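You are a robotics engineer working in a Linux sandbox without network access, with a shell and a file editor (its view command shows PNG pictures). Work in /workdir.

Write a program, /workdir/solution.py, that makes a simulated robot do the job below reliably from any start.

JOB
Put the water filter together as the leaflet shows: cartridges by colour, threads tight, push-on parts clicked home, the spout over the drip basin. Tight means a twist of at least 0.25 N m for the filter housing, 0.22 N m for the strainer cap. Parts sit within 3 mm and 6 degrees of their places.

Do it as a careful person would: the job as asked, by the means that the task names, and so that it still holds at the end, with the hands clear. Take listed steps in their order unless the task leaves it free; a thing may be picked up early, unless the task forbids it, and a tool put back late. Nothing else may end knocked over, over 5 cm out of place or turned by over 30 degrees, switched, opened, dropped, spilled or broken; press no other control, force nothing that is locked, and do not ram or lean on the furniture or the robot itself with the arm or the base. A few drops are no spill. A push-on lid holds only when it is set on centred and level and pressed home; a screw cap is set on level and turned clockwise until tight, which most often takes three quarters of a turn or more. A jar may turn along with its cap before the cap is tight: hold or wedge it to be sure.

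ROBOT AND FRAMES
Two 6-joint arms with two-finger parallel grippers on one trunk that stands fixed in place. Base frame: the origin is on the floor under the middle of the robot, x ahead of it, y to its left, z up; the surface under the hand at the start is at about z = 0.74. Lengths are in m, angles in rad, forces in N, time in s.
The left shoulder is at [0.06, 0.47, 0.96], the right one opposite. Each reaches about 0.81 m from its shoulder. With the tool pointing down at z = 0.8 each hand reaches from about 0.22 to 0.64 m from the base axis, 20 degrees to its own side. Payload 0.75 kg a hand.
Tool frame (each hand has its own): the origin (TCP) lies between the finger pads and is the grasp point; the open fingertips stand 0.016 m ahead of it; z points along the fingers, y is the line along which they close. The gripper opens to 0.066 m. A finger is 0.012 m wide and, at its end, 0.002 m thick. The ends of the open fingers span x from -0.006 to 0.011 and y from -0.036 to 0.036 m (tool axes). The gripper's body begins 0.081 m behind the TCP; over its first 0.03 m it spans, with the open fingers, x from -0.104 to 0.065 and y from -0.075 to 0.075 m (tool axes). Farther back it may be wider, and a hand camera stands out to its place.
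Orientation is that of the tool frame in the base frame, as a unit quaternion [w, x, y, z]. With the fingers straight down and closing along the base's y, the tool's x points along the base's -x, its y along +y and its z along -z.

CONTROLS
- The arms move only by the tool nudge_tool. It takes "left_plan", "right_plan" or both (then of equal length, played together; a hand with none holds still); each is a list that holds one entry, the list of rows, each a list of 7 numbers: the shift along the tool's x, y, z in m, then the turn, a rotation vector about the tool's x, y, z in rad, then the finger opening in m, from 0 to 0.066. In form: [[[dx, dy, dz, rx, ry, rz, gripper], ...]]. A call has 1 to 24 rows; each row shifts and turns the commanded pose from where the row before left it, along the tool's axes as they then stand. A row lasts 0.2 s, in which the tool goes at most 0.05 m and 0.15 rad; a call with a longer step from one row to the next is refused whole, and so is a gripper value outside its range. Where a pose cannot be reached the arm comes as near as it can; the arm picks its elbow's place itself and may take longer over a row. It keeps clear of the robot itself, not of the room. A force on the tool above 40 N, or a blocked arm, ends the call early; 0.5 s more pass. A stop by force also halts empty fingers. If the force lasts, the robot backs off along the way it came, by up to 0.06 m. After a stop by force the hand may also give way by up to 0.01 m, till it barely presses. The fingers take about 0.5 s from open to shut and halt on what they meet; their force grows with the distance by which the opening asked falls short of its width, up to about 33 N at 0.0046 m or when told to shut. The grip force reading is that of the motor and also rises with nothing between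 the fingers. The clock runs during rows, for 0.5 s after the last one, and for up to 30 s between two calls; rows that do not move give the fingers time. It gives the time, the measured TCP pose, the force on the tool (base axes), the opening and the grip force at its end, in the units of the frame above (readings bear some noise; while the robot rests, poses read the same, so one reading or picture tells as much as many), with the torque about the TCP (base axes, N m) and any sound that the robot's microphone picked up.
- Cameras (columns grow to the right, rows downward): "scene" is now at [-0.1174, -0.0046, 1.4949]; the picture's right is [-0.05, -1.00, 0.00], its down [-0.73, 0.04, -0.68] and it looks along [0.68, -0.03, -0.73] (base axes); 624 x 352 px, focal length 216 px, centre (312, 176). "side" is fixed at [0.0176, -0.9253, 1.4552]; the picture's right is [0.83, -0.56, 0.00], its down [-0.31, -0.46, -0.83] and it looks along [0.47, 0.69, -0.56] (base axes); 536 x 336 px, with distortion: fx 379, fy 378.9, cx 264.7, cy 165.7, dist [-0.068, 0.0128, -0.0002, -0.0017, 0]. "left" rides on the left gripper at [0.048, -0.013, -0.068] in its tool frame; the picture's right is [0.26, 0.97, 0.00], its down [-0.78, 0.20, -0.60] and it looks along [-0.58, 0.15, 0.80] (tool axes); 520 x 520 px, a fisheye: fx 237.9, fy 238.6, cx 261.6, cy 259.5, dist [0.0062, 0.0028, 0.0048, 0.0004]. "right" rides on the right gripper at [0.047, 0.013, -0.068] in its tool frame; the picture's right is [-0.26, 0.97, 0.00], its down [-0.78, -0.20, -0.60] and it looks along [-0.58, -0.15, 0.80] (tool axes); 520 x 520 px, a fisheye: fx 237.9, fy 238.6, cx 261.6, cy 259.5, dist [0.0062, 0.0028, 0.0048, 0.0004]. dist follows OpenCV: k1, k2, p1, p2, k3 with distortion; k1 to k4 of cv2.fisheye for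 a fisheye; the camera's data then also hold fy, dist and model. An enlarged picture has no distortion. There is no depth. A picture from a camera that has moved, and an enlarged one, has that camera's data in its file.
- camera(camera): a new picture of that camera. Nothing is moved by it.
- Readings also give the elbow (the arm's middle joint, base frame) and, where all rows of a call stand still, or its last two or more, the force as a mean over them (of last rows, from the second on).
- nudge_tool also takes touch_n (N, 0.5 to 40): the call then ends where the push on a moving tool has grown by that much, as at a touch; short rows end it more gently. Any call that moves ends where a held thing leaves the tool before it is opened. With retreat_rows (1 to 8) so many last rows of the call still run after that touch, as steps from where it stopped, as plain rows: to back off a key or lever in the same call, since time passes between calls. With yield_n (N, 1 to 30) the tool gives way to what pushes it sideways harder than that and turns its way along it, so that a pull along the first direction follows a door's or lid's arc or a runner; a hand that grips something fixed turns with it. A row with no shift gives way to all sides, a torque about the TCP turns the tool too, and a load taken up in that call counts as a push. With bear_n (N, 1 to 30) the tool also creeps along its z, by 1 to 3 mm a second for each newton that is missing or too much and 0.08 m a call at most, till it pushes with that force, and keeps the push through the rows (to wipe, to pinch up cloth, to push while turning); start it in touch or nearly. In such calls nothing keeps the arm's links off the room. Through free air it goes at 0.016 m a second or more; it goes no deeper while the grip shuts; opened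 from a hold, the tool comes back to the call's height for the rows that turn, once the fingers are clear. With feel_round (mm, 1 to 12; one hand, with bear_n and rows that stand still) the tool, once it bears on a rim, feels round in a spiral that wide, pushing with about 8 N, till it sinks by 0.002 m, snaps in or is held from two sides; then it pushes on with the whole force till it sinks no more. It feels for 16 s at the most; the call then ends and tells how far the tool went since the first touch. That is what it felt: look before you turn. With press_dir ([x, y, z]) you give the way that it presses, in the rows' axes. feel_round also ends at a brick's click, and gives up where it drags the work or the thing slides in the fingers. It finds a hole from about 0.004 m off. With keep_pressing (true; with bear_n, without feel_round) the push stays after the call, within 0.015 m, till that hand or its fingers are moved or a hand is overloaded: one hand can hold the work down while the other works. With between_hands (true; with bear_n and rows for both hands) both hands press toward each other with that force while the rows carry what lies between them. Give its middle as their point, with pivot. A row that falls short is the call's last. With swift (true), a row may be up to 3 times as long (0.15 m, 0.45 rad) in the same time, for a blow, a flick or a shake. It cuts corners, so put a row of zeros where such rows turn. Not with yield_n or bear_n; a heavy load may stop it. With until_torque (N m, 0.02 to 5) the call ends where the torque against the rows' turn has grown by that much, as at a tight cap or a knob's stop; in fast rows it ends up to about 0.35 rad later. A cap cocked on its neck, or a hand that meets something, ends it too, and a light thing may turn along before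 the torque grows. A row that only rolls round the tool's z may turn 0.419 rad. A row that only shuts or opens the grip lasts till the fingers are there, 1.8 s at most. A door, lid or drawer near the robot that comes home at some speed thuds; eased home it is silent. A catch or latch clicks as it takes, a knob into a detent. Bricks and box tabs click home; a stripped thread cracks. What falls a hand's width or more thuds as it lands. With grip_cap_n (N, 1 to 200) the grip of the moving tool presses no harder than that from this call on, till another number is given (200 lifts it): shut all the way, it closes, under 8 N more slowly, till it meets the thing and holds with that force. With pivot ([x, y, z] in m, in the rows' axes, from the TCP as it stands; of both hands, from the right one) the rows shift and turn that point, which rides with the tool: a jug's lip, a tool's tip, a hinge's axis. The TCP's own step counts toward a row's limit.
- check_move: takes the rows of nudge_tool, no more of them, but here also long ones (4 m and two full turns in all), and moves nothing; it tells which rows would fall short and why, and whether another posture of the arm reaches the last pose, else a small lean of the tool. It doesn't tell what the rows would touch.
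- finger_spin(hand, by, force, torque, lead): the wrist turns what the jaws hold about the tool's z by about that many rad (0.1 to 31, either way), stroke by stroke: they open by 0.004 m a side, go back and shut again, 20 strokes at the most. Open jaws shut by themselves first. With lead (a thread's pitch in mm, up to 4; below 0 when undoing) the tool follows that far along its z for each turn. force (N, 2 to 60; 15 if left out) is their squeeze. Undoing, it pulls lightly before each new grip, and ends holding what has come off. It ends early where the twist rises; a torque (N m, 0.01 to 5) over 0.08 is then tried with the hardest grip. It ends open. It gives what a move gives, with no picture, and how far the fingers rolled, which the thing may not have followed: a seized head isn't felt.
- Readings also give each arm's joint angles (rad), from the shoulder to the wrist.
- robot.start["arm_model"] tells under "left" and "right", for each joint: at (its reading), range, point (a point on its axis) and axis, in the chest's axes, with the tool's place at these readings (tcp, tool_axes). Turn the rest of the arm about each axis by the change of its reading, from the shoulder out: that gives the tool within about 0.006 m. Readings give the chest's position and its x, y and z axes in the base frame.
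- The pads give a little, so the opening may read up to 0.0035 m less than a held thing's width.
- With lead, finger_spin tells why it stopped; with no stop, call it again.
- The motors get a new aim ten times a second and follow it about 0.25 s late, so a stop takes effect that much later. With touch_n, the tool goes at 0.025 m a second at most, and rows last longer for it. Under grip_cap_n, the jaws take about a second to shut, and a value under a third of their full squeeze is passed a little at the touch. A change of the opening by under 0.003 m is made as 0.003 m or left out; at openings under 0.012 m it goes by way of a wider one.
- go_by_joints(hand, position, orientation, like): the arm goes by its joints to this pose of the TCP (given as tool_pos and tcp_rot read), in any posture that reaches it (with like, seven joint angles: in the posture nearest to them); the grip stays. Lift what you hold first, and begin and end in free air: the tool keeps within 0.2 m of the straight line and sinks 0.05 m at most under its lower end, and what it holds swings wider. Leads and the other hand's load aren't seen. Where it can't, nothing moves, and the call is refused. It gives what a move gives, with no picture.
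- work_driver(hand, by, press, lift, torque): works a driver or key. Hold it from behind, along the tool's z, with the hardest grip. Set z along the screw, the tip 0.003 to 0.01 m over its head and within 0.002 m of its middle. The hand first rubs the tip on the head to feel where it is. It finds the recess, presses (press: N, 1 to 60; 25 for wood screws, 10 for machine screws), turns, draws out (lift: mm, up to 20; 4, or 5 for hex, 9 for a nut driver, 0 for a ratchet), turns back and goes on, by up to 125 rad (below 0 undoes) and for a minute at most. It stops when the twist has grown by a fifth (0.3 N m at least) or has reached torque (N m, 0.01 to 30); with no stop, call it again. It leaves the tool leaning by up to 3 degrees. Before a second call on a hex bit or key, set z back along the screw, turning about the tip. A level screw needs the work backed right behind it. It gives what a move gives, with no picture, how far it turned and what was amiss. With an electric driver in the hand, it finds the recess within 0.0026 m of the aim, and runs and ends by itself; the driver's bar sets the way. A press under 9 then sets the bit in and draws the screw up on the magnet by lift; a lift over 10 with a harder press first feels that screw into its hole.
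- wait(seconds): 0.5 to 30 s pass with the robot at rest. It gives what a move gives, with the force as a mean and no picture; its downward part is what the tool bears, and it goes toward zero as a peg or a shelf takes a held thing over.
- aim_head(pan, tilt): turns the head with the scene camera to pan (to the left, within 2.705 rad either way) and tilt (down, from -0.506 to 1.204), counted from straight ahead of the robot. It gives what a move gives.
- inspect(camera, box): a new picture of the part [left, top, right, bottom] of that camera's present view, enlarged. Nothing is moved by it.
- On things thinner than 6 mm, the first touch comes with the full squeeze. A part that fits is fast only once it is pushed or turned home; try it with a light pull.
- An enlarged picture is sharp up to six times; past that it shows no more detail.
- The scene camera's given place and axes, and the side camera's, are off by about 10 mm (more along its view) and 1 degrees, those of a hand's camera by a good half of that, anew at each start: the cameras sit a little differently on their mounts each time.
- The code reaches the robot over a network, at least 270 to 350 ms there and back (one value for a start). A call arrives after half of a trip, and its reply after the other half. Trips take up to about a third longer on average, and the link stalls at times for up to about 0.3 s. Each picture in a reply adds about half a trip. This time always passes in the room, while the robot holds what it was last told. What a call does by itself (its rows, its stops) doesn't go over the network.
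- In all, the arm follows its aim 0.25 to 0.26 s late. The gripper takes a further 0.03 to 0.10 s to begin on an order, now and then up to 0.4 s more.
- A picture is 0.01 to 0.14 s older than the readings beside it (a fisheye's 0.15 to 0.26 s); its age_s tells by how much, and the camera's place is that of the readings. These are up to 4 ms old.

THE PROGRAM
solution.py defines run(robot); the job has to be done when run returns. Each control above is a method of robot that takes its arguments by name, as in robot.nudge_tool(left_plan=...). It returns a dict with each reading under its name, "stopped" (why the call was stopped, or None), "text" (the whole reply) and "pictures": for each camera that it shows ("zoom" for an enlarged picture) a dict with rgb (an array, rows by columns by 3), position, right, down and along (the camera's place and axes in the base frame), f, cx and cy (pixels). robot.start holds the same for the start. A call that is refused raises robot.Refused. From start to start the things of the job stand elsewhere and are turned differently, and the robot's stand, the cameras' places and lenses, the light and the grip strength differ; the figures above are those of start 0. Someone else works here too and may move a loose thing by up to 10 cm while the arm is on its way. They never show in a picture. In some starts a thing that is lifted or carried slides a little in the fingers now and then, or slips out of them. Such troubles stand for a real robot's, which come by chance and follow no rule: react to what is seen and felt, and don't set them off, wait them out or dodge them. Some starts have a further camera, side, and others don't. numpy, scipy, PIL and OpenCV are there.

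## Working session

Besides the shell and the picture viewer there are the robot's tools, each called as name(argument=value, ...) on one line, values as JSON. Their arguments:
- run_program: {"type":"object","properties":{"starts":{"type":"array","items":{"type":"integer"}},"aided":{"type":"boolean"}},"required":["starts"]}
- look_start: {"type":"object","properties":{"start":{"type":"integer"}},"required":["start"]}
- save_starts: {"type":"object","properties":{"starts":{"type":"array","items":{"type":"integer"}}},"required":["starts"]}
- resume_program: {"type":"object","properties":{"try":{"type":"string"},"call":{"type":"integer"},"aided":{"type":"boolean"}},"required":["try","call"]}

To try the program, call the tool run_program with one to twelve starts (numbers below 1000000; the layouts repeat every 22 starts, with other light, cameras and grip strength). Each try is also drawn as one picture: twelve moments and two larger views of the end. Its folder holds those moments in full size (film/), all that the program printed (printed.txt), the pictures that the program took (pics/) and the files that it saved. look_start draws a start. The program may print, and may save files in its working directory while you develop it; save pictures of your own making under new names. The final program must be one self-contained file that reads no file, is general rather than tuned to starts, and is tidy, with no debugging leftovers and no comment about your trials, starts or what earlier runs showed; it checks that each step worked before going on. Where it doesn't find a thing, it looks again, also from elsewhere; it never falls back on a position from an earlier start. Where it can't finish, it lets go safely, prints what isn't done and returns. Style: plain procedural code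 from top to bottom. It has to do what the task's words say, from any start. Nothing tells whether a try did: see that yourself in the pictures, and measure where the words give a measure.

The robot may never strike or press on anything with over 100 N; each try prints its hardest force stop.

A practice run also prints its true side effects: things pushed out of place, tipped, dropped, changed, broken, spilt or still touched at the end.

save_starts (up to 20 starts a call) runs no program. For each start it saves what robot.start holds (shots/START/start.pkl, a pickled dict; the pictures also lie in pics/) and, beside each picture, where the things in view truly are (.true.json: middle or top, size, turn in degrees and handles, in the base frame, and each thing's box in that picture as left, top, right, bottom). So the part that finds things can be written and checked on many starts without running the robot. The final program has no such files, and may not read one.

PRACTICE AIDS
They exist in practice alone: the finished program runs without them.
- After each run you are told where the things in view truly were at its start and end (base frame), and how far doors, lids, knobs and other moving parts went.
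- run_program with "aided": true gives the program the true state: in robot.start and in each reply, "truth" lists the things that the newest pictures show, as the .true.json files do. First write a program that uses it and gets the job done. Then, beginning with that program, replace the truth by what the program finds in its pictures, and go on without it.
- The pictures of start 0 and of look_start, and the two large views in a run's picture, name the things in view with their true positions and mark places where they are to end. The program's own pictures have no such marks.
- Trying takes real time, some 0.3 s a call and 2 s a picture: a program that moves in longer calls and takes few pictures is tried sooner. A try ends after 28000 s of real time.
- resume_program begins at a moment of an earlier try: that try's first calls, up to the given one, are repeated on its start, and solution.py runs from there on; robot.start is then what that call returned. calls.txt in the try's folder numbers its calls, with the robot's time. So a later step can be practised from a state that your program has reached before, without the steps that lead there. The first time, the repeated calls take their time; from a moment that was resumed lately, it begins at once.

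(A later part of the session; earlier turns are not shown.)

```bash
cd /workdir; cat src/i_handling.py src/j_mounting.py
```

```text
# ---------------------------------------------------------------- seeing what the hand works on


def hidden_by(hand, view, *left_out):
    """All that a hand's picture shows besides some parts: the table, the other things and the fingers."""
    return TABLE + surroundings(*left_out) + moved(view["tool"], fingers(ARMS[hand]["gap"]))


def fit_part(views, kind, T, others, spread, reach):
    motion, share, count, _ = fit(views, moved(T, SHAPES[kind]), others, T[:3, 3], np.diag(spread), reach)
    return motion @ T, share * min(count / 30, 1)


def look_at(robot, hand, kind, T):
    """An enlarged picture of a part at T, or of its lower end if it is tall."""
    points = apply(T, surface_points(kind))
    return look_closely(robot, hand, points[points[:, 2] < points[:, 2].min() + 0.09])


def locate_stand(hand, view, stand):
    """Finds exactly where a stand is, and with it what rests on it."""
    load, stand["last"] = [part for part in ROOM["parts"] if part["T"] is not None and rests_on(stand, part)], stand["T"]
    score, T = find_part(view, stand, hidden_by(hand, view, stand, *load), 0.13)
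    if score > CONVINCING:
        for thing in (stand, *load):
            thing["T"] = T @ inv(stand["last"]) @ thing["T"]


def locate(robot, hand, part):
    """Finds exactly where a part rests, from where the hand is. False if it is not about where it was expected."""
    kind, expected, stand = part["kind"], part["T"], stand_of(part["kind"])
    view = classify(balanced(look(robot, hand)))
    if rests_on(stand, part):
        locate_stand(hand, view, stand)
    part["last"] = part["T"]
    others = hidden_by(hand, view, part)
    score, T = find_part(view, part, others, 0.13)
    if score < CONVINCING:
        part.update(T=None, level=False, missed=part["missed"] + [expected])
        return False
    tilt = 0.03 if kind == "spout" or not part["level"] else 0.01
    part["T"] = fit_part([view, look_at(robot, hand, kind, T)], kind, T, others, [0.002, 0.002, 0.001, tilt, tilt, 0.05], 12)[0]
    part["missed"] = []
    closest = min(np.linalg.norm(turn_vector(part["T"][:3, :3] @ rot_z(spin) @ expected[:3, :3].T)) for spin in spins(kind))
    return np.linalg.norm((part["T"] - expected)[:3, 3]) < 0.025 and closest < 15 * DEG


def see_grip(hand, views):
    """Finds how the held part lies in the fingers: about as it was taken unless the pictures show that it has slid."""
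    arm = ARMS[hand]
    at = views[0]["tool"]
    solids, others = moved(at @ arm["grip"], SHAPES[arm["holds"]["kind"]]), hidden_by(hand, views[0])
    in_tool = np.kron(np.eye(2), at[:3, :3].T)
    fits = [fit(views, solids, others, apply(at, [FINGER_X, 0, 0.008]), np.diag(spread) @ in_tool, reach) for spread, reach in
            (([0.001, 0.0005, 0.001, 0.003, 0.01, 0.008], 10), ([0.004, 0.0007, 0.004, 0.03, 0.12, 0.05], 32))]
    motion, share, _, _ = fits[int(fits[1][1] > 1.1 * fits[0][1] + 0.02)]
    if share > 0.3:
        arm["grip"] = inv(at) @ motion @ at @ arm["grip"]
    return share > 0.3


def see_base(hand, views):
    """The base's pose as this hand sees it from where it is, None if it doesn't. Notes where the base has slid to."""
    arm, at = ARMS[hand], views[0]["tool"]
    around = TABLE + moved(at, fingers(arm["gap"]))
    around += [solid for part in ROOM["parts"] if part["T"] is not None and not part["on"]
               for solid in moved(held_pose(hand) if part is arm["holds"] else part["T"], SHAPES[part["kind"]])]
    load = [solid for part in ROOM["parts"] if part["on"] for solid in moved(inv(ROOM["base"]), shape_of(part))]
    best = (0.4, None)
    for within in (0, 0.03, 0.13):
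        start = seek_base(classify(balanced(views[0])), around, within) if within else ROOM["base"]
        if start is not None:
            freedom = np.diag([0.003, 0.003, 0.002, 0.006, 0.006, 0.012])
            motion, share, count, _ = fit(views, moved(start, BASE), around + moved(start, load), at[:3, 3], freedom, 16)
            best = max(best, (share * min(count / 40, 1), motion @ start), key=lambda option: option[0])
        if best[0] > 0.55:
            break
    if best[1] is not None:
        shift_base(best[1])
    return best[1]


def as_if_exact(views, base):
    """The views with their cameras moved so that the base, which they show at this pose, lies where it is noted."""
    return [dict(view, T=ROOM["base"] @ inv(base) @ view["T"], tool=ROOM["base"] @ inv(base) @ view["tool"]) for view in views]


# ---------------------------------------------------------------- taking parts and setting them down

SQUEEZE, TOUCH = dict(ring=8, gauze=12), 4


def held_pose(hand):
    return tool(hand) @ ARMS[hand]["grip"]


def above_table(at):
    """The tool's pose, raised if its fingertips would touch the table."""
    corners = apply(at, [(FINGER_X + x, y, FINGER_END) for x in (-0.006, 0.006) for y in (-0.03, 0.03)])
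    return shifted(at, max(TABLE_TOP + 0.0003 - corners[:, 2].min(), 0) * UP)


def approach(robot, hand, at, width):
    """Brings the open fingers from their backed-off pose round a part."""
    ARMS[hand]["opening"] = opening_for(width)
    slide(robot, hand, at @ pose([0, 0, -0.035]))
    slide(robot, hand, at, stride=0.008)
    trim(robot, hand, at, np.array([0, 0, 0.01]))


def back_off(robot, hand):
    slide(robot, hand, tool(hand) @ pose([0, 0, -BACK_OFF]))


def still_held(hand):
    """Whether the fingers stand as far apart as the part is wide. A part that is gone counts as lost."""
    arm = ARMS[hand]
    if arm["holds"] is not None and arm["gap"] < (0.004 if arm["holds"]["kind"] == "ring" else max(0.4 * arm["width"], 0.004)):
        arm["holds"].update(T=None, last=held_pose(hand), level=False)
        arm.update(holds=None, opening=WIDE_OPEN)
    return arm["holds"] is not None


def take(robot, hand, part, at, width):
    """Grips a part with the tool at a pose, corrected by a look from near by, and lifts it."""
    arm = ARMS[hand]
    grip, expected = inv(at) @ part["T"], part["T"]
    arm["opening"] = WIDE_OPEN
    travel(robot, hand, angles_for(hand, at @ pose([0, 0, -BACK_OFF])))
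    if not locate(robot, hand, part):
        return False
    if len(spins(part["kind"])) > 4:
        part["T"] = pose(part["T"][:3, 3], turn_onto(expected[:3, 2], part["T"][:3, 2]) @ expected[:3, :3])
    else:
        part["T"] = min(part["T"] @ pose(R=rot_z(spins(part["kind"]))), key=lambda T: np.linalg.norm(difference(T, expected)[3:]))
    at = above_table(part["T"] @ inv(grip))
    if np.isinf(strain(angles_for(hand, at))):
        return False
    approach(robot, hand, at, width)
    if part["kind"] == "ring" and not rests_on(stand_of("ring"), part):
        push(robot, hand, np.array([FINGER_X, 0, FINGER_END]), TOUCH)
    set_opening(robot, hand, 0, grip_cap_n=SQUEEZE.get(part["kind"], 200))
    missed = difference(inv(tool(hand)) @ at, np.eye(4)) * [1, 0, 1, 0, 1, 0]
    arm.update(holds=part, grip=twist(missed, np.zeros(3)) @ inv(at) @ part["T"], width=width)
    slide(robot, hand, shifted(tool(hand), lift_for(part) * UP), stride=0.008)
    return still_held(hand)


def let_go(robot, hand):
    """Opens the fingers and backs off the way they came."""
    arm = ARMS[hand]
    ease(robot, hand)
    arm["holds"]["T"] = held_pose(hand)
    set_opening(robot, hand, opening_for(arm["width"]), grip_cap_n=200)
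    arm["holds"] = None
    back_off(robot, hand)


def best_pose(hand, places, rise):
    """Of some places, each with a cost, the pose for the held part that suits the arm best; None if none will do."""
    arm = ARMS[hand]
    if not places:
        return None
    poses = np.concatenate([T @ pose(R=rot_z(spins(arm["holds"]["kind"]))) for T, _ in places])
    cost = tool_costs(hand, poses @ inv(arm["grip"]), arm["width"], surroundings(), rise)
    cost = cost + np.repeat([extra for _, extra in places], len(poses) // len(places))
    return poses[cost.argmin()] if np.isfinite(cost.min()) else None


def carry(robot, hand, places, rise):
    """Carries the held part to over the best of some places. Returns its pose there, None if that can't be done."""
    T = best_pose(hand, places, rise)
    if T is not None:
        travel(robot, hand, angles_for(hand, shifted(T, rise * UP) @ inv(ARMS[hand]["grip"])))
    return T if still_held(hand) else None


def height_over(hand, T):
    return (held_pose(hand) - T)[2, 3]


def put_down(robot, hand, place=None):
    """Sets the held part down on the table: at this place or, if it has slid so that this won't do, at any free one."""
    arm = ARMS[hand]
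    part, T = arm["holds"], None
    for _ in range(3):
        T = None if place is None else carry(robot, hand, [(place, 0)], LIFT)
        for lying in (False, True):
            if T is None and still_held(hand):
                T = carry(robot, hand, [(free, 0) for free in resting_places(part["kind"], lying, surroundings())], LIFT)
        before, place = arm["grip"], T
        if T is None or part["kind"] == "ring" or not see_grip(hand, [look(robot, hand)]):
            break
        if np.linalg.norm(difference(arm["grip"], before)[3:]) < 5 * DEG:
            break
    if not still_held(hand):
        return
    if T is None:
        T = shifted(held_pose(hand), (TABLE_TOP - apply(held_pose(hand), surface_points(part["kind"]))[:, 2].min()) * UP)
    slide(robot, hand, shifted(T, 0.008 * UP) @ inv(arm["grip"]), stride=0.008)
    glide(robot, hand, -(height_over(hand, T) + 0.003) * UP)
    if still_held(hand):
        let_go(robot, hand)
        part.update(T=shifted(T, (part["T"] - T)[:3, 3] * [1, 1, 0]), level=True)
# ---------------------------------------------------------------- putting a held part on its seat

# The joints have play, so a part comes to its seat from one side only: down, in towards the shoulder and across.
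RUN_UP, HOVER, STEP_DOWN = np.array([0.0035, 0.004]), 0.018, 0.002
TRIAL_OFFSETS = 0.0008 * np.array([(0, 0), (1, 0), (-1, 0), (0, 0), (0, 1), (0, -1), (2, 0), (-2, 0), (1, 1), (-1, -1), (1, -1), (-1, 1),
                                   (0, 0), (3, 0), (-3, 0), (0, 2), (0, -2), (2, 1), (-2, -1), (2, -1), (-2, 1)])
PRESS_FORCES = (20, 28, 33, 33)


def level_axes(hand, T):
    """The level directions at T in towards a hand's shoulder and across."""
    inward = unit((shoulder(hand) - T[:3, 3]) * [1, 1, 0])
    return np.array([inward, np.cross(UP, inward)])


def foot_of(kind):
    return surface_points(kind)[:, 2].min() * UP


def still_to_go(hand, T):
    """How far the foot of the held part is from its place at T: inwards, across and down."""
    foot = foot_of(ARMS[hand]["holds"]["kind"])
    return np.vstack([level_axes(hand, T), -UP]) @ (apply(T, foot) - apply(held_pose(hand), foot))


def see_seat(hand, views, seat):
    """Where the hand sees a seat, given in the base's frame. The grid's goes by the basin, which has play in its frame."""
    base = see_base(hand, views)
    if base is None or ARMS[hand]["holds"]["kind"] != "grid":
        return None if base is None else base @ seat
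    basin = next(part for part in ROOM["parts"] if part["kind"] == "basin")
    views = as_if_exact(views, base)
    others = hidden_by(hand, views[0], basin) + moved(views[0]["tool"] @ ARMS[hand]["grip"], SHAPES["grid"])
    T, share = fit_part(views, "basin", basin["T"], others, [0.001, 0.001, 0.0003, 0.002, 0.002, 0.02], 12)
    if share > 0.4:
        basin["T"] = pose([*T[:2, 3], basin["T"][2, 3]], levelled(T)[:3, :3])
    yaw = wrap(heading(basin["T"][:3, 0]) - heading((ROOM["base"] @ seat)[:3, 0]), np.pi / 2)
    return base @ pose([*(inv(ROOM["base"]) @ basin["T"])[:2, 3], seat[2, 3]], rot_z(yaw) @ seat[:3, :3])


def line_up(robot, hand, seat, seen, height):
    """Holds the part this high over its seat, ready for the run-up, going by pictures that show both.

    Returns the seat as the hand sees it, or None if the part is gone or has slid so that it can't be put on.
    """
    arm = ARMS[hand]
    kind = arm["holds"]["kind"]
    for _ in range(4):
        ready = shifted(seen, height * UP - RUN_UP @ level_axes(hand, seen)) @ inv(arm["grip"])
        slide(robot, hand, shifted(ready, (0.005 if kind == "ring" else 0.012) * UP - RUN_UP @ level_axes(hand, seen)), ready, stride=0.005)
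        if not still_held(hand):
            return None
        views = [look(robot, hand), look_at(robot, hand, kind, held_pose(hand))]
        see_grip(hand, views)
        seen = see_seat(hand, views, seat)
        if seen is None or np.isinf(tool_costs(hand, seen[None] @ inv(arm["grip"]), arm["width"], surroundings(), height, -0.003)[0]):
            return None
        to_go, askew = still_to_go(hand, seen) - [*RUN_UP, height], difference(seen, held_pose(hand))[3:] / DEG
        if abs(to_go[:2]).max() < 0.0028 and abs(to_go[2]) < 0.006 and np.hypot(*askew[:2]) < 1.5 and (
                abs(askew[2]) < 0.7 or len(spins(kind)) != 4):
            break
    return seen


def lower(robot, hand, T):
    """Lowers the held part towards T till it is stopped, in short steps to the rim of its seat. Returns how high it stays."""
    rim = ARMS[hand]["holds"]["sink"]
    to_go = still_to_go(hand, T)
    asked = to_go[2]
    while to_go[2] > max(rim - 0.005, -0.003) and to_go[2] - asked < 0.0035:
        sideways = np.clip(0.7 * to_go[:2], 0, [0.0009, 0.0013]) * (to_go[:2] > 0.00015) * (to_go[2] > rim + 0.001)
        glide(robot, hand, sideways @ level_axes(hand, T) - STEP_DOWN * UP)
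        asked = (max(asked, to_go[2] - 0.001) if to_go[2] > rim + 0.003 else asked) - STEP_DOWN
        if not still_held(hand):
            return np.inf
        to_go = still_to_go(hand, T)
    if to_go[2] - asked < 0.0035 and asked > -0.0025:
        glide(robot, hand, -(asked + 0.003) * UP)
    return still_to_go(hand, T)[2] if still_held(hand) else np.inf


def put_on(robot, hand, seen):
    """Brings the held part down on its seat; where it meets the rim it is raised and tried again. False if it has to be regripped."""
    arm = ARMS[hand]
    part, seat = arm["holds"], inv(ROOM["base"]) @ seen
    hover = part["sink"] + HOVER * (0.55 if part["kind"] == "ring" else 1)
    if part["kind"] in HEADROOM:
        seen = line_up(robot, hand, seat, seen, headroom(part))
        if seen is None:
            return False
        slide(robot, hand, shifted(seen, (headroom(part) - 0.003) * UP) @ inv(arm["grip"]), stride=0.004)
        slide(robot, hand, shifted(seen, (hover + 0.003) * UP) @ inv(arm["grip"]), stride=0.006)
    for offset in TRIAL_OFFSETS:
        seen = line_up(robot, hand, seat, seen, hover)
        if seen is None:
            return False
        height = lower(robot, hand, shifted(seen, offset @ level_axes(hand, seen)))
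        if 0.003 < height < part["sink"] - 0.006 and part["kind"] != "ring":
            push(robot, hand, apply(arm["grip"], np.zeros(3)), 12)
            height = min(height_over(hand, seen), 0.002)
        if not still_held(hand):
            return False
        if height < (0.006 if part["kind"] == "ring" else 0.003):
            let_go(robot, hand)
            return True
        slide(robot, hand, shifted(tool(hand), (part["sink"] + 0.008 - height) * UP), stride=0.004)
    return False


def seated(robot, hand, part):
    """Looks whether a part that was let go rests on its seat, however it is turned about its axis, and notes where it is."""
    kind, released = part["kind"], inv(ROOM["base"]) @ part["T"]
    part.update(T=ROOM["base"] @ pose(part["seat"][:3, 3], levelled(released)[:3, :3]), on=True)
    views = [look(robot, hand), look_at(robot, hand, kind, part["T"])]
    base = see_base(hand, views)
    views = views if base is None else as_if_exact(views, base)
    others, released = hidden_by(hand, views[0], part), ROOM["base"] @ released
    lean = 0.03 if part["sink"] > 0.01 and kind != "ring" else 0.003
    home, share = fit_part(views, kind, part["T"], others, [0.0007, 0.0007, 0.001, lean, lean, 0.1], 12)
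    loose, other = max([fit_part(views, kind, T, others, [0.004, 0.004, 0.004, 0.12, 0.12, 0.1], 32) for T in (part["T"], released)],
                       key=lambda result: result[1])
    off = apply(loose, foot_of(kind)) - apply(part["T"], foot_of(kind))
    astray = np.hypot(*off[:2]) > 0.003 or off[2] > np.clip(0.4 * part["sink"], 0.0018, 0.003) or np.arccos(loose[2, 2]) > 3 * DEG + 2 * lean
    if share > 0.3 and not (astray and other > 1.15 * share + 0.02):
        part.update(T=home, level=True)
        return True
    part.update(T=loose if other > 0.4 else None, last=loose, level=False, on=False)
    return False


# ---------------------------------------------------------------- turning and pressing parts home

STROKE_STEP = 8 * DEG


def widest_swing(part, angle):
    """The hand, the grip's width and the tool's poses in the base's frame for the longest swing, of up to angle, about a part's axis."""
    tools, widths, for_mounting = grips(part["kind"])
    solids, best = surroundings(part), (0, None)
    round_part = len(spins(part["kind"])) > 4
    steps = int(abs(angle) / STROKE_STEP - 0.01) + 1
    turns = np.arange(steps + 1 + 45 * round_part) * angle / steps
    for hand, width in itertools.product(SIDE, np.unique(widths[for_mounting])):
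        swings = levelled(part["T"]) @ pose(R=rot_z(turns)) @ tools[for_mounting & (widths == width)][:, None]
        cost = tool_costs(hand, swings.reshape(-1, 4, 4), width, solids, 0.01).reshape(swings.shape[:2])
        fine = (np.maximum(cost[:, 1:], cost[:, :-1]) < 8) & (abs(np.diff(angles_for(hand, swings), axis=1)).max(2) < 0.45)
        for first in range(len(turns) - steps):
            lengths = np.cumprod(fine[:, first:first + steps], 1).sum(1)
            for k in np.flatnonzero(lengths):
                worth = lengths[k] / (1 + 0.1 * cost[k, first:first + lengths[k] + 1].mean())
                if worth > best[0]:
                    best = (worth, (hand, width, inv(ROOM["base"]) @ swings[k, first:first + lengths[k] + 1]))
    return best[1]


def base_from_here(robot, hand):
    base = see_base(hand, [look(robot, hand)])
    return ROOM["base"] if base is None else base


def reach_for(robot, hand, at):
    """Goes to where a tool pose, given in the base's frame, is backed off. Returns the base as the hand sees it there."""
    ARMS[hand]["opening"] = WIDE_OPEN
    travel(robot, hand, angles_for(hand, ROOM["base"] @ at @ pose([0, 0, -BACK_OFF])))
    return base_from_here(robot, hand)


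def stroke(robot, hand, axis, steps, twist_wanted):
    """Turns the gripped part clockwise about an upright axis, till the twist stops it. Returns how far, and whether it did.

    The base is loose and gives way to every stroke, so each one also draws it a little back to where it first stood.
    """
    start = tool(hand)
    drift = np.clip(0.4 * (ROOM["home"] - ROOM["base"])[:3, 3], -0.003, 0.003)
    poses = np.array([shifted(turned_about(axis, rot_z(-k * STROKE_STEP)) @ start, drift * k / steps - 0.002 * UP) for k in range(1, steps + 1)])
    path = angles_for(hand, poses)
    reply = follow(robot, hand, path[np.cumprod(~np.isnan(path).any(1)) > 0], rest=0, free=False, until_torque=twist_wanted)
    return -difference(tool(hand), start)[5], "torque" in str(reply["stopped"])


def screw_tight(robot, part):
    """Turns a seated part clockwise, stroke by stroke, till it is right down and two strokes in a row end against the twist."""
    pitch, depth, twist_wanted = THREADS[part["kind"]]
    plan = widest_swing(part, -144 * DEG)
    if plan is None:
        return False
    hand, width, swing = plan
    turned = 0.0
    for _ in range(3):
        base, stops = reach_for(robot, hand, swing[0]), 0
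        approach(robot, hand, shifted(base @ swing[0], -min(turned / (2 * np.pi) * pitch, depth) * UP), width)
        for _ in range(int(1.5 * depth / pitch * 2 * np.pi / STROKE_STEP / (len(swing) - 1)) + 2):
            set_opening(robot, hand, 0, grip_cap_n=200)
            if ARMS[hand]["gap"] < width - 0.008:
                break
            angle, stopped = stroke(robot, hand, (base @ part["seat"])[:3, 3], len(swing) - 1, twist_wanted)
            turned, stops = turned + angle, stops + 1 if stopped else 0
            ARMS[hand]["opening"] = opening_for(width)
            ease(robot, hand)
            sunk = min(turned / (2 * np.pi) * pitch, depth)
            part["T"] = shifted(seat_of(part), -sunk * UP)
            if stops == 2:
                break
            base = base_from_here(robot, hand)
            reached = int(np.clip(angle / STROKE_STEP, 0, len(swing) - 1))
            path = angles_for(hand, shifted(base @ swing[reached::-1], -sunk * UP))
            follow(robot, hand, path[~np.isnan(path).any(1)])
        ARMS[hand]["opening"] = opening_for(width)
        back_off(robot, hand)
        if stops == 2 and screwed_down(robot, hand, part) > depth - 0.002:
            return True
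    return False


def screwed_down(robot, hand, part):
    """How far a threaded part is seen to have sunk from where it was put on."""
    views = [look(robot, hand), look_at(robot, hand, part["kind"], part["T"])]
    base = see_base(hand, views)
    views = views if base is None else as_if_exact(views, base)
    others, spread = hidden_by(hand, views[0], part), [0.0005, 0.0005, 0.002, 0.003, 0.003, 0.01]
    part["T"] = max([fit_part(views, part["kind"], shifted(seat_of(part), -share * THREADS[part["kind"]][1] * UP), others, spread, 16)
                     for share in (0, 0.5, 1)], key=lambda result: result[1])[0]
    return (seat_of(part) - part["T"])[2, 3]


def turn_left(part):
    """How far a seated part still has to turn about its axis."""
    return wrap(heading(seat_of(part)[:3, 0]) - heading(part["T"][:3, 0]))


def swivel(robot, part):
    """Turns a seated spout or elbow till it points the way that the leaflet shows."""
    for _ in range(6):
        plan = widest_swing(part, turn_left(part)) if abs(turn_left(part)) > 2.5 * DEG else None
        if plan is None:
            break
        hand, width, swing = plan
        grip = inv(ROOM["base"] @ swing[0]) @ levelled(part["T"])
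        swing = reach_for(robot, hand, swing[0]) @ swing
        approach(robot, hand, swing[0], width)
        set_opening(robot, hand, 0, grip_cap_n=200)
        ARMS[hand].update(holds=part, grip=grip, width=width)
        path = angles_for(hand, swing[1:])
        follow(robot, hand, path[~np.isnan(path).any(1)], rest=2, free=False)
        let_go(robot, hand)
        if not seated(robot, hand, part):
            return False
    return abs(turn_left(part)) < 5 * DEG


def pressing_pose(part):
    """The hand, the tool's pose in the base's frame and its point with which a part is best pressed: on its top or the spout's collar."""
    top = 0.032 if part["kind"] == "spout" else surface_points(part["kind"])[:, 2].max()
    azimuth, lean = np.reshape(np.meshgrid(np.arange(-90, 91, 7.5) * DEG, np.arange(0, 61, 7.5) * DEG), (2, -1))
    points = np.array([FINGER_X, 0, FINGER_END]) + np.minimum(lean / (12 * DEG), 1)[:, None] * [0.0055, 0, 0]
    tools = pose(apply(part["T"], top * UP), leaning(azimuth, lean)) @ pose(-points)
    width = 0.01 if part["kind"] == "spout" else -0.012
    solids = surroundings(part) + shape_of(part)[3:] * (part["kind"] == "spout")
    cost = np.array([tool_costs(hand, tools, width, solids, 0.01) + 4 * angles_for(hand, tools)[:, 3] ** 2 for hand in SIDE])
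    side, k = np.unravel_index(np.nanargmin(cost), cost.shape)
    return (list(SIDE)[side], inv(ROOM["base"]) @ tools[k], points[k]) if np.isfinite(cost[side, k]) else None


def press_home(robot, part, clicks):
    """Presses a seated part, harder each time, till more than this many clicks have been heard."""
    plan = pressing_pose(part)
    if plan is None or HEARD["clicks"] > clicks:
        return HEARD["clicks"] > clicks
    hand, at, point = plan
    at = reach_for(robot, hand, at) @ at
    if part["kind"] == "spout":
        approach(robot, hand, shifted(at, 0.003 * UP), 0.01)
        set_opening(robot, hand, 0, grip_cap_n=200)
    else:
        ARMS[hand]["opening"] = 0
        slide(robot, hand, shifted(at, 0.012 * UP))
        trim(robot, hand, shifted(at, 0.005 * UP), point, (0.0015, 0.002, 3 * DEG))
        glide(robot, hand, (at - tool(hand))[2, 3] * UP - 0.003 * UP)
    for force in PRESS_FORCES:
        push(robot, hand, point, force)
        if HEARD["clicks"] > clicks:
            break
    if part["kind"] == "spout":
        set_opening(robot, hand, opening_for(0.01))
    else:
        slide(robot, hand, shifted(tool(hand), 0.012 * UP), stride=0.006)
    back_off(robot, hand)
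    return HEARD["clicks"] > clicks


# ---------------------------------------------------------------- one part, from the table to its place


def bring(robot, part):
    """Takes a part, regrips it on the table where that is needed, and puts it on its seat. Returns the hand that did."""
    for _ in range(12):
        if part["T"] is None and not find_again(robot, part):
            return None
        plan = plan_grip(part)
        if plan is None:
            return None
        hand, at, width, place, _ = plan
        if not take(robot, hand, part, at, width):
            continue
        if place is None:
            seat = carry(robot, hand, seatings(part), headroom(part))
            if seat is not None and put_on(robot, hand, seat):
                return hand
            if seat is not None and still_held(hand):
                slide(robot, hand, shifted(tool(hand), max(headroom(part) - height_over(hand, seat), 0) * UP), stride=0.008)
        if still_held(hand):
            put_down(robot, hand, place)
    return None


def mount_part(robot, part):
    """Does one step of the leaflet and checks it, beginning again while the part is loose and not on its seat."""
    kind, clicks = part["kind"], HEARD["clicks"]
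    for _ in range(6):
        hand = bring(robot, part)
        if hand is None:
            return False
        if seated(robot, hand, part) and (len(spins(kind)) > 1 or swivel(robot, part)):
            if kind in THREADS:
                return screw_tight(robot, part)
            return kind not in CLICKED or press_home(robot, part, clicks) or press_home(robot, part, clicks)
        if part["on"] or HEARD["clicks"] > clicks:
            return False
    return False
```

```bash
cd /workdir; cat src/c_things.py src/g_plan.py src/k_run.py
```

```text
# ---------------------------------------------------------------- the things of the job

COLOURS = dict(unknown=(np.nan,) * 3, chrome=(np.nan,) * 3, table=(76, 52, 34), wood=(128, 92, 50), white=(168, 164, 159),
               grey=(74, 74, 76), black=(27, 26, 24), orange=(162, 78, 23), blue=(31, 67, 127), red=(125, 27, 22),
               gauze=(45, 32, 24), clear=(76, 86, 90), carbon=(39, 38, 38), slotted=(82, 82, 84), finger=(26, 25, 25),
               steel=(112, 112, 116))

TABLE_TOP = 0.74
PLATE_TOP = 0.774
TABLE = [box(0.4, 0.85, 0.70, TABLE_TOP - 0.002, "table", (0.6, 0))]
TRUNK = [box(0.1, 0.7, 0.5, 0.89, "unknown", (0.08, 0))]

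# The base's own frame lies on its plate under the middle neck, x away from the robot and y to the left.
NECKS = [(0, 0.0855), (0, 0), (0, -0.0855)]
INLET, WELL, STEM, OUTLET, FRAME = (-0.0866, 0.1055), (-0.0866, 0.0252), (-0.0867, -0.0855), (0.0179, -0.181), (-0.0698, -0.1812)
BASE = [box(0.0786, 0.1777, TABLE_TOP - PLATE_TOP, 0, "white", (-0.0355, -0.0466)),
        cyl(0.0046, 0, 0.0157, "grey", INLET), cyl(0.0125, 0, 0.0217, "grey", WELL, 0.0088),
        cyl(0.004, 0, 0.013, "chrome", STEM), cyl(0.004, 0.013, 0.014, "steel", STEM, top=0.003),
        cyl(0.0068, 0, 0.0188, "chrome", OUTLET), cyl(0.0068, 0.0188, 0.02, "steel", OUTLET, top=0.0056),
        box(0.0333, 0.0333, 0, 0.004, "grey", FRAME, 0.03)]
for neck, colour in zip(NECKS, ("orange", "black", "blue")):
    BASE += [cyl(0.036, 0, 0.0002, colour, neck, 0.0307), cyl(0.0233, 0, 0.0141, "grey", neck),
             cyl(0.0059, 0.0141, 0.034, colour, neck)]
BASE = [dict(solid, shaded=True) for solid in BASE]

PORT = pose([0, 0, 0.009], rot_y(np.pi / 2))
SHAPES = dict(
    ring=[cyl(0.029, -0.002, 0.002, "black", hole=0.0243)],
    housing=[cyl(0.029, -0.065, -0.051, "white", hole=0.0241), cyl(0.0278, -0.051, 0.04, "clear", hole=0.0241),
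             *capped(0.0285, 0.04, 0.045, 0.002, "white"), *capped(0.0188, 0.045, 0.065, 0.0013, "white")],
    gauze=[*capped(0.008, 0.006, 0.0165, 0.0008, "red"), cyl(0.0079, -0.0165, 0.006, "gauze")],
    cap=capped(0.0176, -0.0142, 0.0142, 0.0018, "grey"),
    knob=capped(0.0161, -0.0112, 0.0114, 0.003, "blue"),
    elbow=[cyl(0.011, -0.018, 0, "white", hole=0.005), *capped(0.0095, 0, 0.018, 0.002, "white"),
           cyl(0.008, 0, 0.0176, "white", frame=PORT), cyl(0.0064, 0.0176, 0.0206, "blue", frame=PORT)],
    basin=[box(0.029, 0.029, -0.01, 0.01, "grey", hole=0.0261), box(0.028, 0.028, -0.01, 0.001, "grey", hole=0.022),
           box(0.028, 0.028, -0.01, -0.007, "grey")],
    grid=[box(0.025, 0.025, -0.0105, -0.0075, "slotted"), *capped(0.006, -0.0075, 0.0105, 0.0015, "chrome")]
    + [box(0.001, 0.009, -0.0075, -0.0074, "black", (x, 0), frame=pose(R=rot_z(k * np.pi / 2))) for k in range(4) for x in (0.012, 0.017, 0.022)])
NECK_LINE = np.array([(0, 0, 0.0316), (0, 0, 0.1267), (0.0042, 0, 0.1422), (0.0155, 0, 0.1535), (0.031, 0, 0.1577), (0.0663, 0, 0.1577),
                      (0.0756, 0, 0.1552), (0.0823, 0, 0.1484), (0.0848, 0, 0.1392), (0.0848, 0, 0.1137)])
SHAPES["spout"] = [cyl(0.0125, 0, 0.0291, "chrome", hole=0.006), cyl(0.0125, 0.0291, 0.0316, "steel", top=0.01)] + [
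    cyl(0.0053, 0, np.linalg.norm(b - a), "chrome", frame=pose(a, rot_y(heading((b - a)[[2, 0]])))) for a, b in zip(NECK_LINE, NECK_LINE[1:])]
for name, ends, middle in (("sediment", "orange", "white"), ("carbon", "black", "carbon"), ("membrane", "blue", "white")):
    SHAPES[name] = [cyl(0.018, -0.044, -0.022, ends), cyl(0.0176, -0.022, 0.0286, middle), *capped(0.018, 0.0286, 0.044, 0.0018, ends)]

# The leaflet, the stands that the rings and the spout come on, and where those parts rest on their stands.
FIXTURES = ("leaflet", "board", "block")
SHAPES["leaflet"] = [box(0.003, 0.213, 0, 0.305, "white", frame=pose(R=rot_y(0.55)))]
SHAPES["board"] = [box(0.0416, 0.117, 0, 0.005, "wood")] + [box(0.035, 0.006, 0.005, 0.017, "wood", (0, y)) for y in (-0.078, 0, 0.078)]
SHAPES["block"] = [box(0.069, 0.036, 0, 0.0146, "wood")]
RIB_ENDS = [box(0.004, 0.007, 0.005, 0.03, "wood", (x, y)) for x in (-0.032, 0.032) for y in (-0.078, 0, 0.078)]
STAND = dict(ring="board", spout="block")
ON_STAND = dict(ring=[pose([0, y, 0.019]) for y in (0.078, 0, -0.078)],
                spout=[pose(R=rot_z(yaw)) @ pose([-0.0333, 0, 0.0152], rot_y(0.046)) for yaw in (0, np.pi)])

# The leaflet's order: each part with its place on the base, the height and the turn with which it comes to rest there,
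# and how far it sinks from where it first meets its seat.
ORDER = ([("ring", neck, 0.002, 0, 0.015) for neck in NECKS]
         + [(kind, neck, 0.059, 0, 0.0195) for kind, neck in zip(("sediment", "carbon", "membrane"), NECKS)]
         + [("housing", NECKS[k], 0.078, 0, 0.002) for k in (1, 0, 2)]
         + [("gauze", WELL, 0.0165, 0, 0.0217), ("cap", WELL, 0.029, 0, 0.007), ("knob", STEM, 0.012, 0, 0.013),
            ("elbow", INLET, 0.019, 90, 0.015), ("basin", FRAME, 0.01, 0, 0.004), ("grid", FRAME, 0.0215, 0, 0.009),
            ("spout", OUTLET, 0.001, 180, 0.019)])
CLICKED = ("knob", "elbow", "spout")

# The threads: their pitch, how far the part sinks till it is tight, and the twist to turn it to, well over the least that counts.
THREADS = dict(housing=(0.0033, 0.009, 0.36), cap=(0.002, 0.006, 0.32))

# Rings and housings pass over a peg or a cartridge on their way down, so they are brought in higher than the rest.
HEADROOM = dict(ring=0.045, housing=0.102)

# ---------------------------------------------------------------- the hand

FINGER_X, FINGER_END, WIDE_OPEN = 0.0033, 0.016, 0.066
DOWNWARD = np.diag([-1.0, 1.0, -1.0])


def fingertips(gap):
    return [box(0.0096, 0.0002, 0, 0.028, "finger", flare=(0.318, 0),
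                frame=pose([FINGER_X, side * gap / 2, FINGER_END], rot_x(np.pi + side * 0.08))) for side in (1, -1)]


def fingers(gap):
    """What the fingers hide from the hand's camera."""
    return fingertips(gap) + [box(0.022, 0.0105, 0.018, 0.09, "unknown", flare=(0.32, 0.24),
                                  frame=pose([FINGER_X, side * gap / 2, FINGER_END], rot_x(np.pi + side * 0.27)))
                              for side in (1, -1)]


def hand_balls(gap):
    """Balls (x, y, z, radius) that stand for the hand in the tool's frame: the fingers first, then the rest."""
    finger = [(0.0145, 0.004, 0.0015), (0.009, 0.005, 0.0025), (0.002, 0.006, 0.0037), (-0.007, 0.007, 0.0052),
              (-0.018, 0.009, 0.007), (-0.031, 0.011, 0.01), (-0.046, 0.012, 0.014), (-0.064, 0.012, 0.015)]
    balls = [(FINGER_X + a * x, b * (gap / 2 + r), z, r) for z, x, r in finger for a in (-1, 1) for b in (-1, 1)]
    balls += [(x, y, -0.09, 0.016) for x in (-0.01, 0.01) for y in (-0.062, -0.03, 0, 0.03, 0.062)]
    balls += [(0.053, y, -0.081, 0.013) for y in (-0.013, 0.013)] + [(-0.08, y, -0.117, 0.026) for y in (-0.01, 0.01)]
    balls += [(-0.045, 0, -0.11, 0.025), (0, 0, -0.125, 0.04), (0, 0, -0.165, 0.036), (0, 0, -0.2, 0.04)]
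    return np.array(balls)


def grip_lines(kind):
    """Where a part can be gripped: middle, closing direction, width, how far along the fingers, and if fit for mounting."""
    x, y, z = np.eye(3)
    if kind == "ring":
        return [(0 * z, y, 0.058, 0.0135, True)]
    if kind == "housing":
        return [(0.0565 * z, y, 0.038, 0.008, True), (0.022 * z, y, 0.055, 0.003, False), (0 * z, y, 0.055, 0.003, False)]
    if kind == "gauze":
        return [(0.011 * z, y, 0.016, 0.0115, True)]
    if kind == "cap":
        return [(0.004 * z, y, 0.035, 0.007, True)]
    if kind == "knob":
        return [(0.003 * z, y, 0.032, 0.009, True)]
    if kind == "basin":
        return [(0.003 * z, y, 0.058, 0.011, True)]
    if kind == "grid":
        return [(0.004 * z, rot_z(a * DEG) @ y, 0.012, 0.011, True) for a in range(0, 90, 15)]
    if kind == "elbow":
        return [(0.009 * z + 0.0055 * x, x, 0.030, 0.011, True), (0 * z, z, 0.035, 0.011, False), (0.008 * z, y, 0.019, 0.011, True)]
    if kind == "spout":
        return [(h * z, rot_z(a * DEG) @ y, w, 0.005, True) for h, w in ((0.019, 0.025), (0.042, 0.0106)) for a in range(0, 180, 10)]
    return [(0.031 * z, y, 0.036, 0.003, True), (0.01 * z, y, 0.035, 0.003, True)]


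def spins(kind):
    """The turns about its own axis that leave a part looking the same."""
    return np.arange(0, 360, dict(basin=90, grid=90, elbow=360, spout=360, board=180, block=180).get(kind, 10)) * DEG


@functools.cache
def surface_points(kind):
    """Points spread over a part's surface."""
    points = outline(SHAPES[kind], np.array([1.0, 0.3, 0.2]))[0]
    return points[np.unique(np.rint(points / 0.011), axis=0, return_index=True)[1]]


def on_table(kind, R):
    """The pose of a part that rests on the table, turned by R, over the origin."""
    return pose((TABLE_TOP - apply(pose(R=R), outline(SHAPES[kind], UP)[0])[:, 2].min()) * UP, R)


@functools.cache
def ways_to_rest(kind, lying):
    """The poses in which a thing can stand or lie on the table."""
    if kind == "leaflet":
        return [on_table(kind, rot_z(yaw * DEG)) for yaw in range(-30, 31, 5) if not lying]
    if not lying:
        tilts = [] if kind == "spout" else [np.eye(3)]
    elif kind in ("elbow", "spout"):
        tilts = [rot_x(side * (96 if kind == "elbow" else 93) * DEG) for side in (1, -1)]
    else:
        tilts = [] if kind in ("ring", "basin", "grid", *FIXTURES) else [rot_y(90 * DEG)]
    yaws = np.arange(0, 360 if lying else 360 // len(spins(kind)), dict(spout=7.5, board=6, block=10).get(kind, 15)) * DEG
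    return [on_table(kind, rot_z(yaw) @ R) for R in tilts for yaw in yaws]
# ---------------------------------------------------------------- planning: postures, grips and ways

ROOM = dict(parts=[])
BACK_OFF, LIFT, REGRIP_COST = 0.055, 0.04, 6


def leaning(azimuth, lean):
    """The tool's axes when it points down and, by lean, outwards along azimuth."""
    return rot_z(azimuth) @ rot_y(-lean) @ DOWNWARD


def rest_angles(hand):
    return solve_chain(hand, pose([0.27, -0.62 * SIDE[hand], 1.1], leaning(-35 * DEG * SIDE[hand], 0)))


def strain(angles):
    """How awkward postures are; infinite where the arm cannot take them."""
    _, raised, elbow, forearm, wrist, roll = np.moveaxis(angles, -1, 0)
    fine = (raised < 1.17) & (elbow > 0.5) & (elbow < 2.95) & (abs(forearm) < 2.7) & (wrist > 0.22) & (wrist < 2.1) & (abs(roll) < 2.93)
    cost = (np.maximum(1 - elbow, 0) / 0.35) ** 2 + (np.maximum(0.55 - wrist, 0) / 0.22) ** 2 + (forearm / 1.8) ** 2 + (roll / 2.8) ** 4
    return np.where(fine, cost, np.inf)


def within_reach(hand, T):
    """Angles for pose T, drawn in towards the shoulder and stood more upright as far as it takes."""
    inward = unit((shoulder(hand) - T[:3, 3]) * [1, 1, 0])
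    tried = [(shift + 0.12 * share, pose(T[:3, 3] + shift * inward, turn(share * turn_vector(turn_onto(T[:3, 2], -UP))) @ T[:3, :3]))
             for shift in np.arange(-0.06, 0.4, 0.01) for share in (0, 0.25, 0.5, 1)]
    angles = angles_for(hand, np.array([T for _, T in tried]))
    return angles[np.argmin(np.array([abs(change) for change, _ in tried]) + 0.01 * strain(angles))]


def shape_of(part):
    return moved(part["T"], SHAPES[part["kind"]])


def whereabouts(part):
    """Where a part is or, if it has gone missing, where it last was; None if it was never seen."""
    return part["last"] if part["T"] is None else part["T"]


def stand_of(kind):
    return next((part for part in ROOM["parts"] if part["kind"] == STAND.get(kind) and part["T"] is not None), None)


def rests_on(stand, part):
    if stand is None or STAND.get(part["kind"]) != stand["kind"] or whereabouts(part) is None:
        return False
    return any(np.linalg.norm((whereabouts(stand) @ T - whereabouts(part))[:3, 3]) < 0.012 for T in ON_STAND[part["kind"]])


def surroundings(*left_out):
    """The solids of everything on the table, but for some parts and what the hands hold."""
    held = [arm["holds"] for arm in ARMS.values()]
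    parts = [part for part in ROOM["parts"] if part["T"] is not None and not any(part is other for other in [*left_out, *held])]
    return TRUNK + moved(ROOM["base"], BASE) + [solid for part in parts for solid in shape_of(part)]


def clearance(tools, balls, solids, floor=TABLE_TOP):
    """For each of a stack of poses, how far the balls that ride with it stay from the solids and the table."""
    points = apply(tools, balls[:, :3])
    flat = points.reshape(-1, 3)
    gap = flat[:, 2] - floor
    for s in solids:
        near = np.flatnonzero(np.sum((flat - s["T"][:3, 3]) ** 2, 1) < (bulk(s) + 0.075) ** 2)
        gap[near] = np.minimum(gap[near], distance_to([s], flat[near]))
    return (gap.reshape(points.shape[:2]) - balls[:, 3]).min(1)


def part_balls(kind, T=np.eye(4)):
    """Points on a part's surface, as balls of no size."""
    return np.pad(apply(T, surface_points(kind)), ((0, 0), (0, 1)))


def opening_for(width):
    return min(width + 0.018, WIDE_OPEN)


@functools.cache
def grips(kind):
    """All ways to grip a part: the tool's poses in the part's frame, the widths, and which are fit for mounting."""
    found = []
    for middle, closing, width, depth, for_mounting in grip_lines(kind):
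        across = UP if abs(closing[2]) < 0.5 else np.eye(3)[0]
        for sign in (1, -1)[:1 + (len(spins(kind)) == 1)]:
            axes = np.stack([np.cross(sign * closing, -across), sign * closing, -across], 1)
            tools = pose(middle, axes @ rot_y(np.arange(-180, 180, 7.5) * DEG)) @ pose([-FINGER_X, 0, -depth])
            balls = hand_balls(opening_for(width))
            room = np.min([clearance(tools @ pose([0, 0, -back]), balls, SHAPES[kind], -1) for back in (0, 0.015, 0.03, BACK_OFF)], 0)
            body = np.min([clearance(tools @ pose([0, 0, -back]), balls[20:], SHAPES[kind], -1) for back in (0, 0.03, BACK_OFF)], 0)
            found += [(T, width, for_mounting) for T in tools[(room > 0.003) & (body > (0.012 if kind == "spout" else 0))]]
    return [np.array(column) for column in zip(*found)]


def tool_costs(hand, tools, width, solids, rise, margin=0.002):
    """What it costs to have the tool at each of these poses, to lift it by rise and to back it off with open fingers."""
    cost = np.full(len(tools), np.inf)
    some = (tools[:, 2, 2] < -0.1) & (abs(tools[:, 2, 1]) < 0.87)
    cost[some] = sum(share * strain(angles_for(hand, T)) for share, T in
                     ((1, tools[some]), (0.3, tools[some] @ pose([0, 0, -BACK_OFF])), (0.5, shifted(tools[some], rise * UP))))
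    some = np.isfinite(cost)
    if some.any():
        at, balls = tools[some], hand_balls(opening_for(width))
        tips = clearance(at, balls[:8], solids)
        body = np.min([clearance(at, balls[8:], solids), clearance(shifted(at, rise / 2 * UP), balls, solids)]
                      + [clearance(at @ pose([0, 0, -back]), balls, solids) for back in (BACK_OFF / 2, BACK_OFF)], 0)
        cost[some] += ((np.arccos(-at[:, 2, 2]) / (45 * DEG)) ** 3 + 6 * at[:, 2, 1] ** 2 + 2 * np.maximum(at[:, 2, 0], 0) ** 0.5
                       + np.where((tips > margin - 0.0055) & (body > margin), (np.maximum(0.016 - body, 0) / 0.008) ** 2, np.inf))
    return cost


def grip_costs(hand, kind, T, solids, wanted, rise=LIFT):
    """What each of the wanted grips costs with the part at T, at its best spin; and the tool's pose for it."""
    tools, widths, _ = grips(kind)
    tools = T @ pose(R=rot_z(spins(kind))) @ tools[:, None]
    cost = np.full(tools.shape[:2], np.inf)
    for width in np.unique(widths[wanted]):
        some = wanted & (widths == width)
        cost[some] = tool_costs(hand, tools[some].reshape(-1, 4, 4), width, solids, rise).reshape(some.sum(), -1)
    return cost.min(1), tools[np.arange(len(cost)), cost.argmin(1)]


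def seat_of(part):
    return ROOM["base"] @ part["seat"]


def seatings(part):
    """The poses in which a part may be put on, each with its cost: spout and elbow can be swivelled once they are on."""
    yaws = dict(spout=(0, 30, 60, 90), elbow=(0, -45, 45, 90)).get(part["kind"], (0,))
    return [(seat_of(part) @ pose(R=rot_z(yaw * DEG)), (2.5 + abs(yaw) / 45) * (yaw != 0)) for yaw in yaws]


def headroom(part):
    """How high over its seat a part is brought in."""
    return HEADROOM.get(part["kind"], part["sink"] + 0.03)


def lift_for(part):
    """How far a part is lifted when it is taken: right off its seat if it is on there."""
    on_seat = "seat" in part and np.linalg.norm((part["T"] - seat_of(part))[:2, 3]) < 0.02
    return max(headroom(part), LIFT) if on_seat else LIFT


def upright(T):
    return T[2, 2] > 0.9


def resting_places(kind, lying, solids):
    """Free places where a part can be set down between two grips, standing or lying."""
    ways = [T[:3, :3] for T in ways_to_rest(kind, lying)[::(6 if kind == "spout" else 3) if lying else 2]]
    count = 1 if lying else 8 if len(ways) == 1 else 3
    places = []
    for R in ways:
        spots = shifted(on_table(kind, R), grid_of(np.arange(0.24, 0.6, 0.03), np.arange(-0.42, 0.43, 0.03)))
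        free = clearance(spots, part_balls(kind), solids, -1)
        worth = np.minimum(free, 0.06) - 0.1 * np.hypot(spots[:, 0, 3] - 0.36, spots[:, 1, 3])
        chosen = []
        for k in np.argsort(-worth):
            if free[k] > 0.02 and len(chosen) < count and all(np.linalg.norm(spots[k, :3, 3] - T[:3, 3]) > 0.07 for T in chosen):
                chosen.append(spots[k])
        places += chosen
    return places


def plan_grip(part):
    """The next move of a part: the hand, the tool's pose, the grip's width, where to set it down (None: on its seat), the cost."""
    kind, solids = part["kind"], surroundings(part)
    if kind == "ring" and stand_of(kind) is not None:
        solids = solids + moved(stand_of(kind)["T"], RIB_ENDS)
    _, widths, for_mounting = grips(kind)
    here, tools = [np.array(column) for column in zip(*[grip_costs(hand, kind, part["T"], solids, widths > 0, lift_for(part)) for hand in SIDE])]
    onward = np.min([[grip_costs(hand, kind, T, solids, for_mounting, headroom(part))[0] + extra for hand in SIDE]
                     for T, extra in seatings(part)], 0)
    via, places = np.full(onward.shape, -1), []
    if (here + onward).min() > (100 if kind == "spout" else REGRIP_COST + 1):
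        places = resting_places(kind, False, solids) + ([] if upright(part["T"]) else resting_places(kind, True, solids))
        useful = np.isfinite(here).any(0) | np.isfinite(onward).any(0) | for_mounting
        there = np.array([[grip_costs(hand, kind, T, solids, useful)[0] for hand in SIDE] for T in places])
        for _ in range(2 if places else 0):
            through = there + (there + onward).min((1, 2), keepdims=True) + REGRIP_COST
            via = np.where(through.min(0) < onward, through.argmin(0), via)
            onward = np.minimum(onward, through.min(0))
    best = np.unravel_index(np.argmin(here + onward), here.shape)
    if np.isinf(here[best] + onward[best]):
        return None
    return list(SIDE)[best[0]], tools[best], widths[best[1]], places[via[best]] if via[best] >= 0 else None, (here + onward)[best]


def plan_rescue(part, coming):
    """If solids that are still to come would make a part hard to take: the hand, the tool's pose, the width and a better place."""
    kind, solids = part["kind"], surroundings(part)
    widths = grips(kind)[1]
    later = min(grip_costs(hand, kind, part["T"], solids + coming, widths > 0)[0].min() for hand in SIDE)
    if later < 10:
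        return None
    here, tools = [np.array(column) for column in zip(*[grip_costs(hand, kind, part["T"], solids, widths > 0) for hand in SIDE])]
    places = resting_places(kind, False, solids + coming) + ([] if upright(part["T"]) else resting_places(kind, True, solids + coming))
    if not places or here.min() > later - 3:
        return None
    cost = here + np.array([[grip_costs(hand, kind, T, solids + coming, np.isfinite(here).any(0))[0] for hand in SIDE] for T in places])
    place, side, grip = np.unravel_index(cost.argmin(), cost.shape)
    return (list(SIDE)[side], tools[side, grip], widths[grip], places[place]) if np.isfinite(cost.min()) else None


def way_clearance(hand, path, solids):
    """How far the hand, what it holds and the forearm stay from everything along a path of angles."""
    arm = ARMS[hand]
    balls = hand_balls(max(arm["gap"], arm["opening"]))
    if arm["holds"] is not None:
        balls = np.vstack([balls, part_balls(arm["holds"]["kind"], arm["grip"])])
    joints = chain(hand, path)[1] + arm["faults"][12:15]
    forearm = pose(joints[:, 3], np.eye(3)), pose((joints[:, 3] + joints[:, 2]) / 2, np.eye(3))
    return np.min([clearance(true_pose(hand, path), balls, solids)]
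                  + [clearance(T, np.array([[0, 0, 0, 0.045]]), solids) for T in forearm], 0)


def plan_way(hand, goal):
    """Joint angles to pass on the way to the angles goal: straight there if that is clear, else over the top."""
    start, solids = ARMS[hand]["angles"], surroundings()
    ends = true_pose(hand, np.array([start, goal]))
    ways = [[start, goal]]
    for height in (0.86, 0.92, 0.98, 1.05, 1.12):
        for inward in (0, 0.1):
            over = [within_reach(hand, shifted(T, max(height - T[2, 3], 0) * UP + inward * unit((shoulder(hand) - T[:3, 3]) * [1, 1, 0])))
                    for T in ends]
            ways += [[start, over[0], goal], [start, over[1], goal], [start, *over, goal]]
    at_ends = np.minimum(way_clearance(hand, np.array([start, goal]), solids), 0.03)
    best = (-np.inf, None)
    for way in ways:
        path = np.vstack([np.linspace(a, b, int(abs(b - a).max() / 0.06) + 8) for a, b in zip(way, way[1:])])
        places = true_pose(hand, path)[:, :3, 3]
        wanted = np.min([np.minimum(end + 0.3 * np.linalg.norm(places - T[:3, 3], axis=1), 0.03) for end, T in zip(at_ends, ends)], 0)
        short = (way_clearance(hand, path, solids) - wanted).min()
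        if short > -0.002:
            return way
        best = max(best, (short, way), key=lambda option: option[0])
    return best[1]


def travel(robot, hand, angles):
    """Takes the hand to these angles, clear of everything; the other arm makes way first."""
    for other in ARMS:
        if other != hand:
            park(robot, other)
    way = plan_way(hand, angles)
    pace = 1.0 if ARMS[hand]["holds"] is None else 0.8
    return follow(robot, hand, np.vstack([joint_line(hand, a, b, pace) for a, b in zip(way, way[1:]) if abs(b - a).max() > 1e-4]))


def park(robot, hand):
    if abs(ARMS[hand]["angles"] - rest_angles(hand)).max() < 0.1:
        return
    way = plan_way(hand, rest_angles(hand))
    follow(robot, hand, np.vstack([joint_line(hand, a, b) for a, b in zip(way, way[1:])]), rest=0)
    settle_aim(robot, hand, rest_angles(hand))
# ---------------------------------------------------------------- the job


def set_task(part, step):
    _, place, height, yaw, sink = step
    part.update(seat=pose([*place, height], rot_z(yaw * DEG)), sink=sink)
    return part


def loose_parts(kind):
    return [part for part in ROOM["parts"] if part["kind"] == kind and not part["on"]]


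def easiest_part(robot, step):
    """Of the loose parts that will do for a step, the one that is the easiest to bring."""
    parts = [set_task(part, step) for part in loose_parts(step[0])]
    seen = [part for part in parts if part["T"] is not None]
    if len(seen) < 2:
        return (seen + parts)[0]
    plans = [plan_grip(part) for part in seen]
    return seen[np.argmin([np.inf if plan is None else plan[4] for plan in plans])]


def clear_the_way(robot, steps):
    """Moves parts to the front of the table that the cartridges and housings, once they are on, would bar the way to."""
    if any(part["T"] is None and part["kind"] not in FIXTURES for part in ROOM["parts"]):
        survey(robot)
    tall = [(kind, solid) for kind, place, height, _, _ in steps if height > 0.05
            for solid in moved(ROOM["base"] @ pose([*place, height]), SHAPES[kind])]
    for part in ROOM["parts"]:
        kind = part["kind"]
        if part["T"] is None or part["on"] or kind in (*FIXTURES, "spout") or np.linalg.norm((part["T"] - ROOM["base"])[:2, 3]) > 0.3:
            continue
        earlier = [solid for other, solid in tall if other != "housing" or SEARCH_ORDER.index(kind) > SEARCH_ORDER.index("carbon") or kind == "housing"]
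        for _ in range(3):
            plan = plan_rescue(part, earlier) if part["T"] is not None or find_again(robot, part) else None
            if plan is None:
                break
            if take(robot, *plan[:1], part, *plan[1:3]):
                put_down(robot, plan[0], plan[3])


def get_ready(robot):
    """Parks the arms, finds the base and the parts, and learns how the arms really stand."""
    meet_arms(robot)
    for hand, arm in ARMS.items():
        follow(robot, hand, joint_line(hand, arm["angles"], rest_angles(hand)), rest=0)
        settle_aim(robot, hand, rest_angles(hand))
    if not (find_base(robot) or find_base(robot)):
        return False
    ROOM["parts"] = [dict(kind=kind, T=None, last=None, on=False, level=True, missed=[])
                     for kind in (*FIXTURES, *[step[0] for step in ORDER])]
    survey(robot)
    for hand in ARMS:
        learnt = learn_arm(robot, hand) or learn_arm(robot, hand)
        park(robot, hand)
        if not learnt:
            return False
    return True


def finish_up(robot):
    """Sets down what a hand still holds and takes both hands clear."""
    for hand, arm in ARMS.items():
        if arm["holds"] is not None:
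            put_down(robot, hand)
        park(robot, hand)


def run(robot):
    steps = list(ORDER)
    if get_ready(robot):
        while steps:
            if steps[0] in (ORDER[3], ORDER[6]):
                clear_the_way(robot, steps)
            if not mount_part(robot, easiest_part(robot, steps[0])):
                break
            steps.pop(0)
        finish_up(robot)
    if steps:
        print("Not done:", ", ".join(step[0] for step in steps))
```

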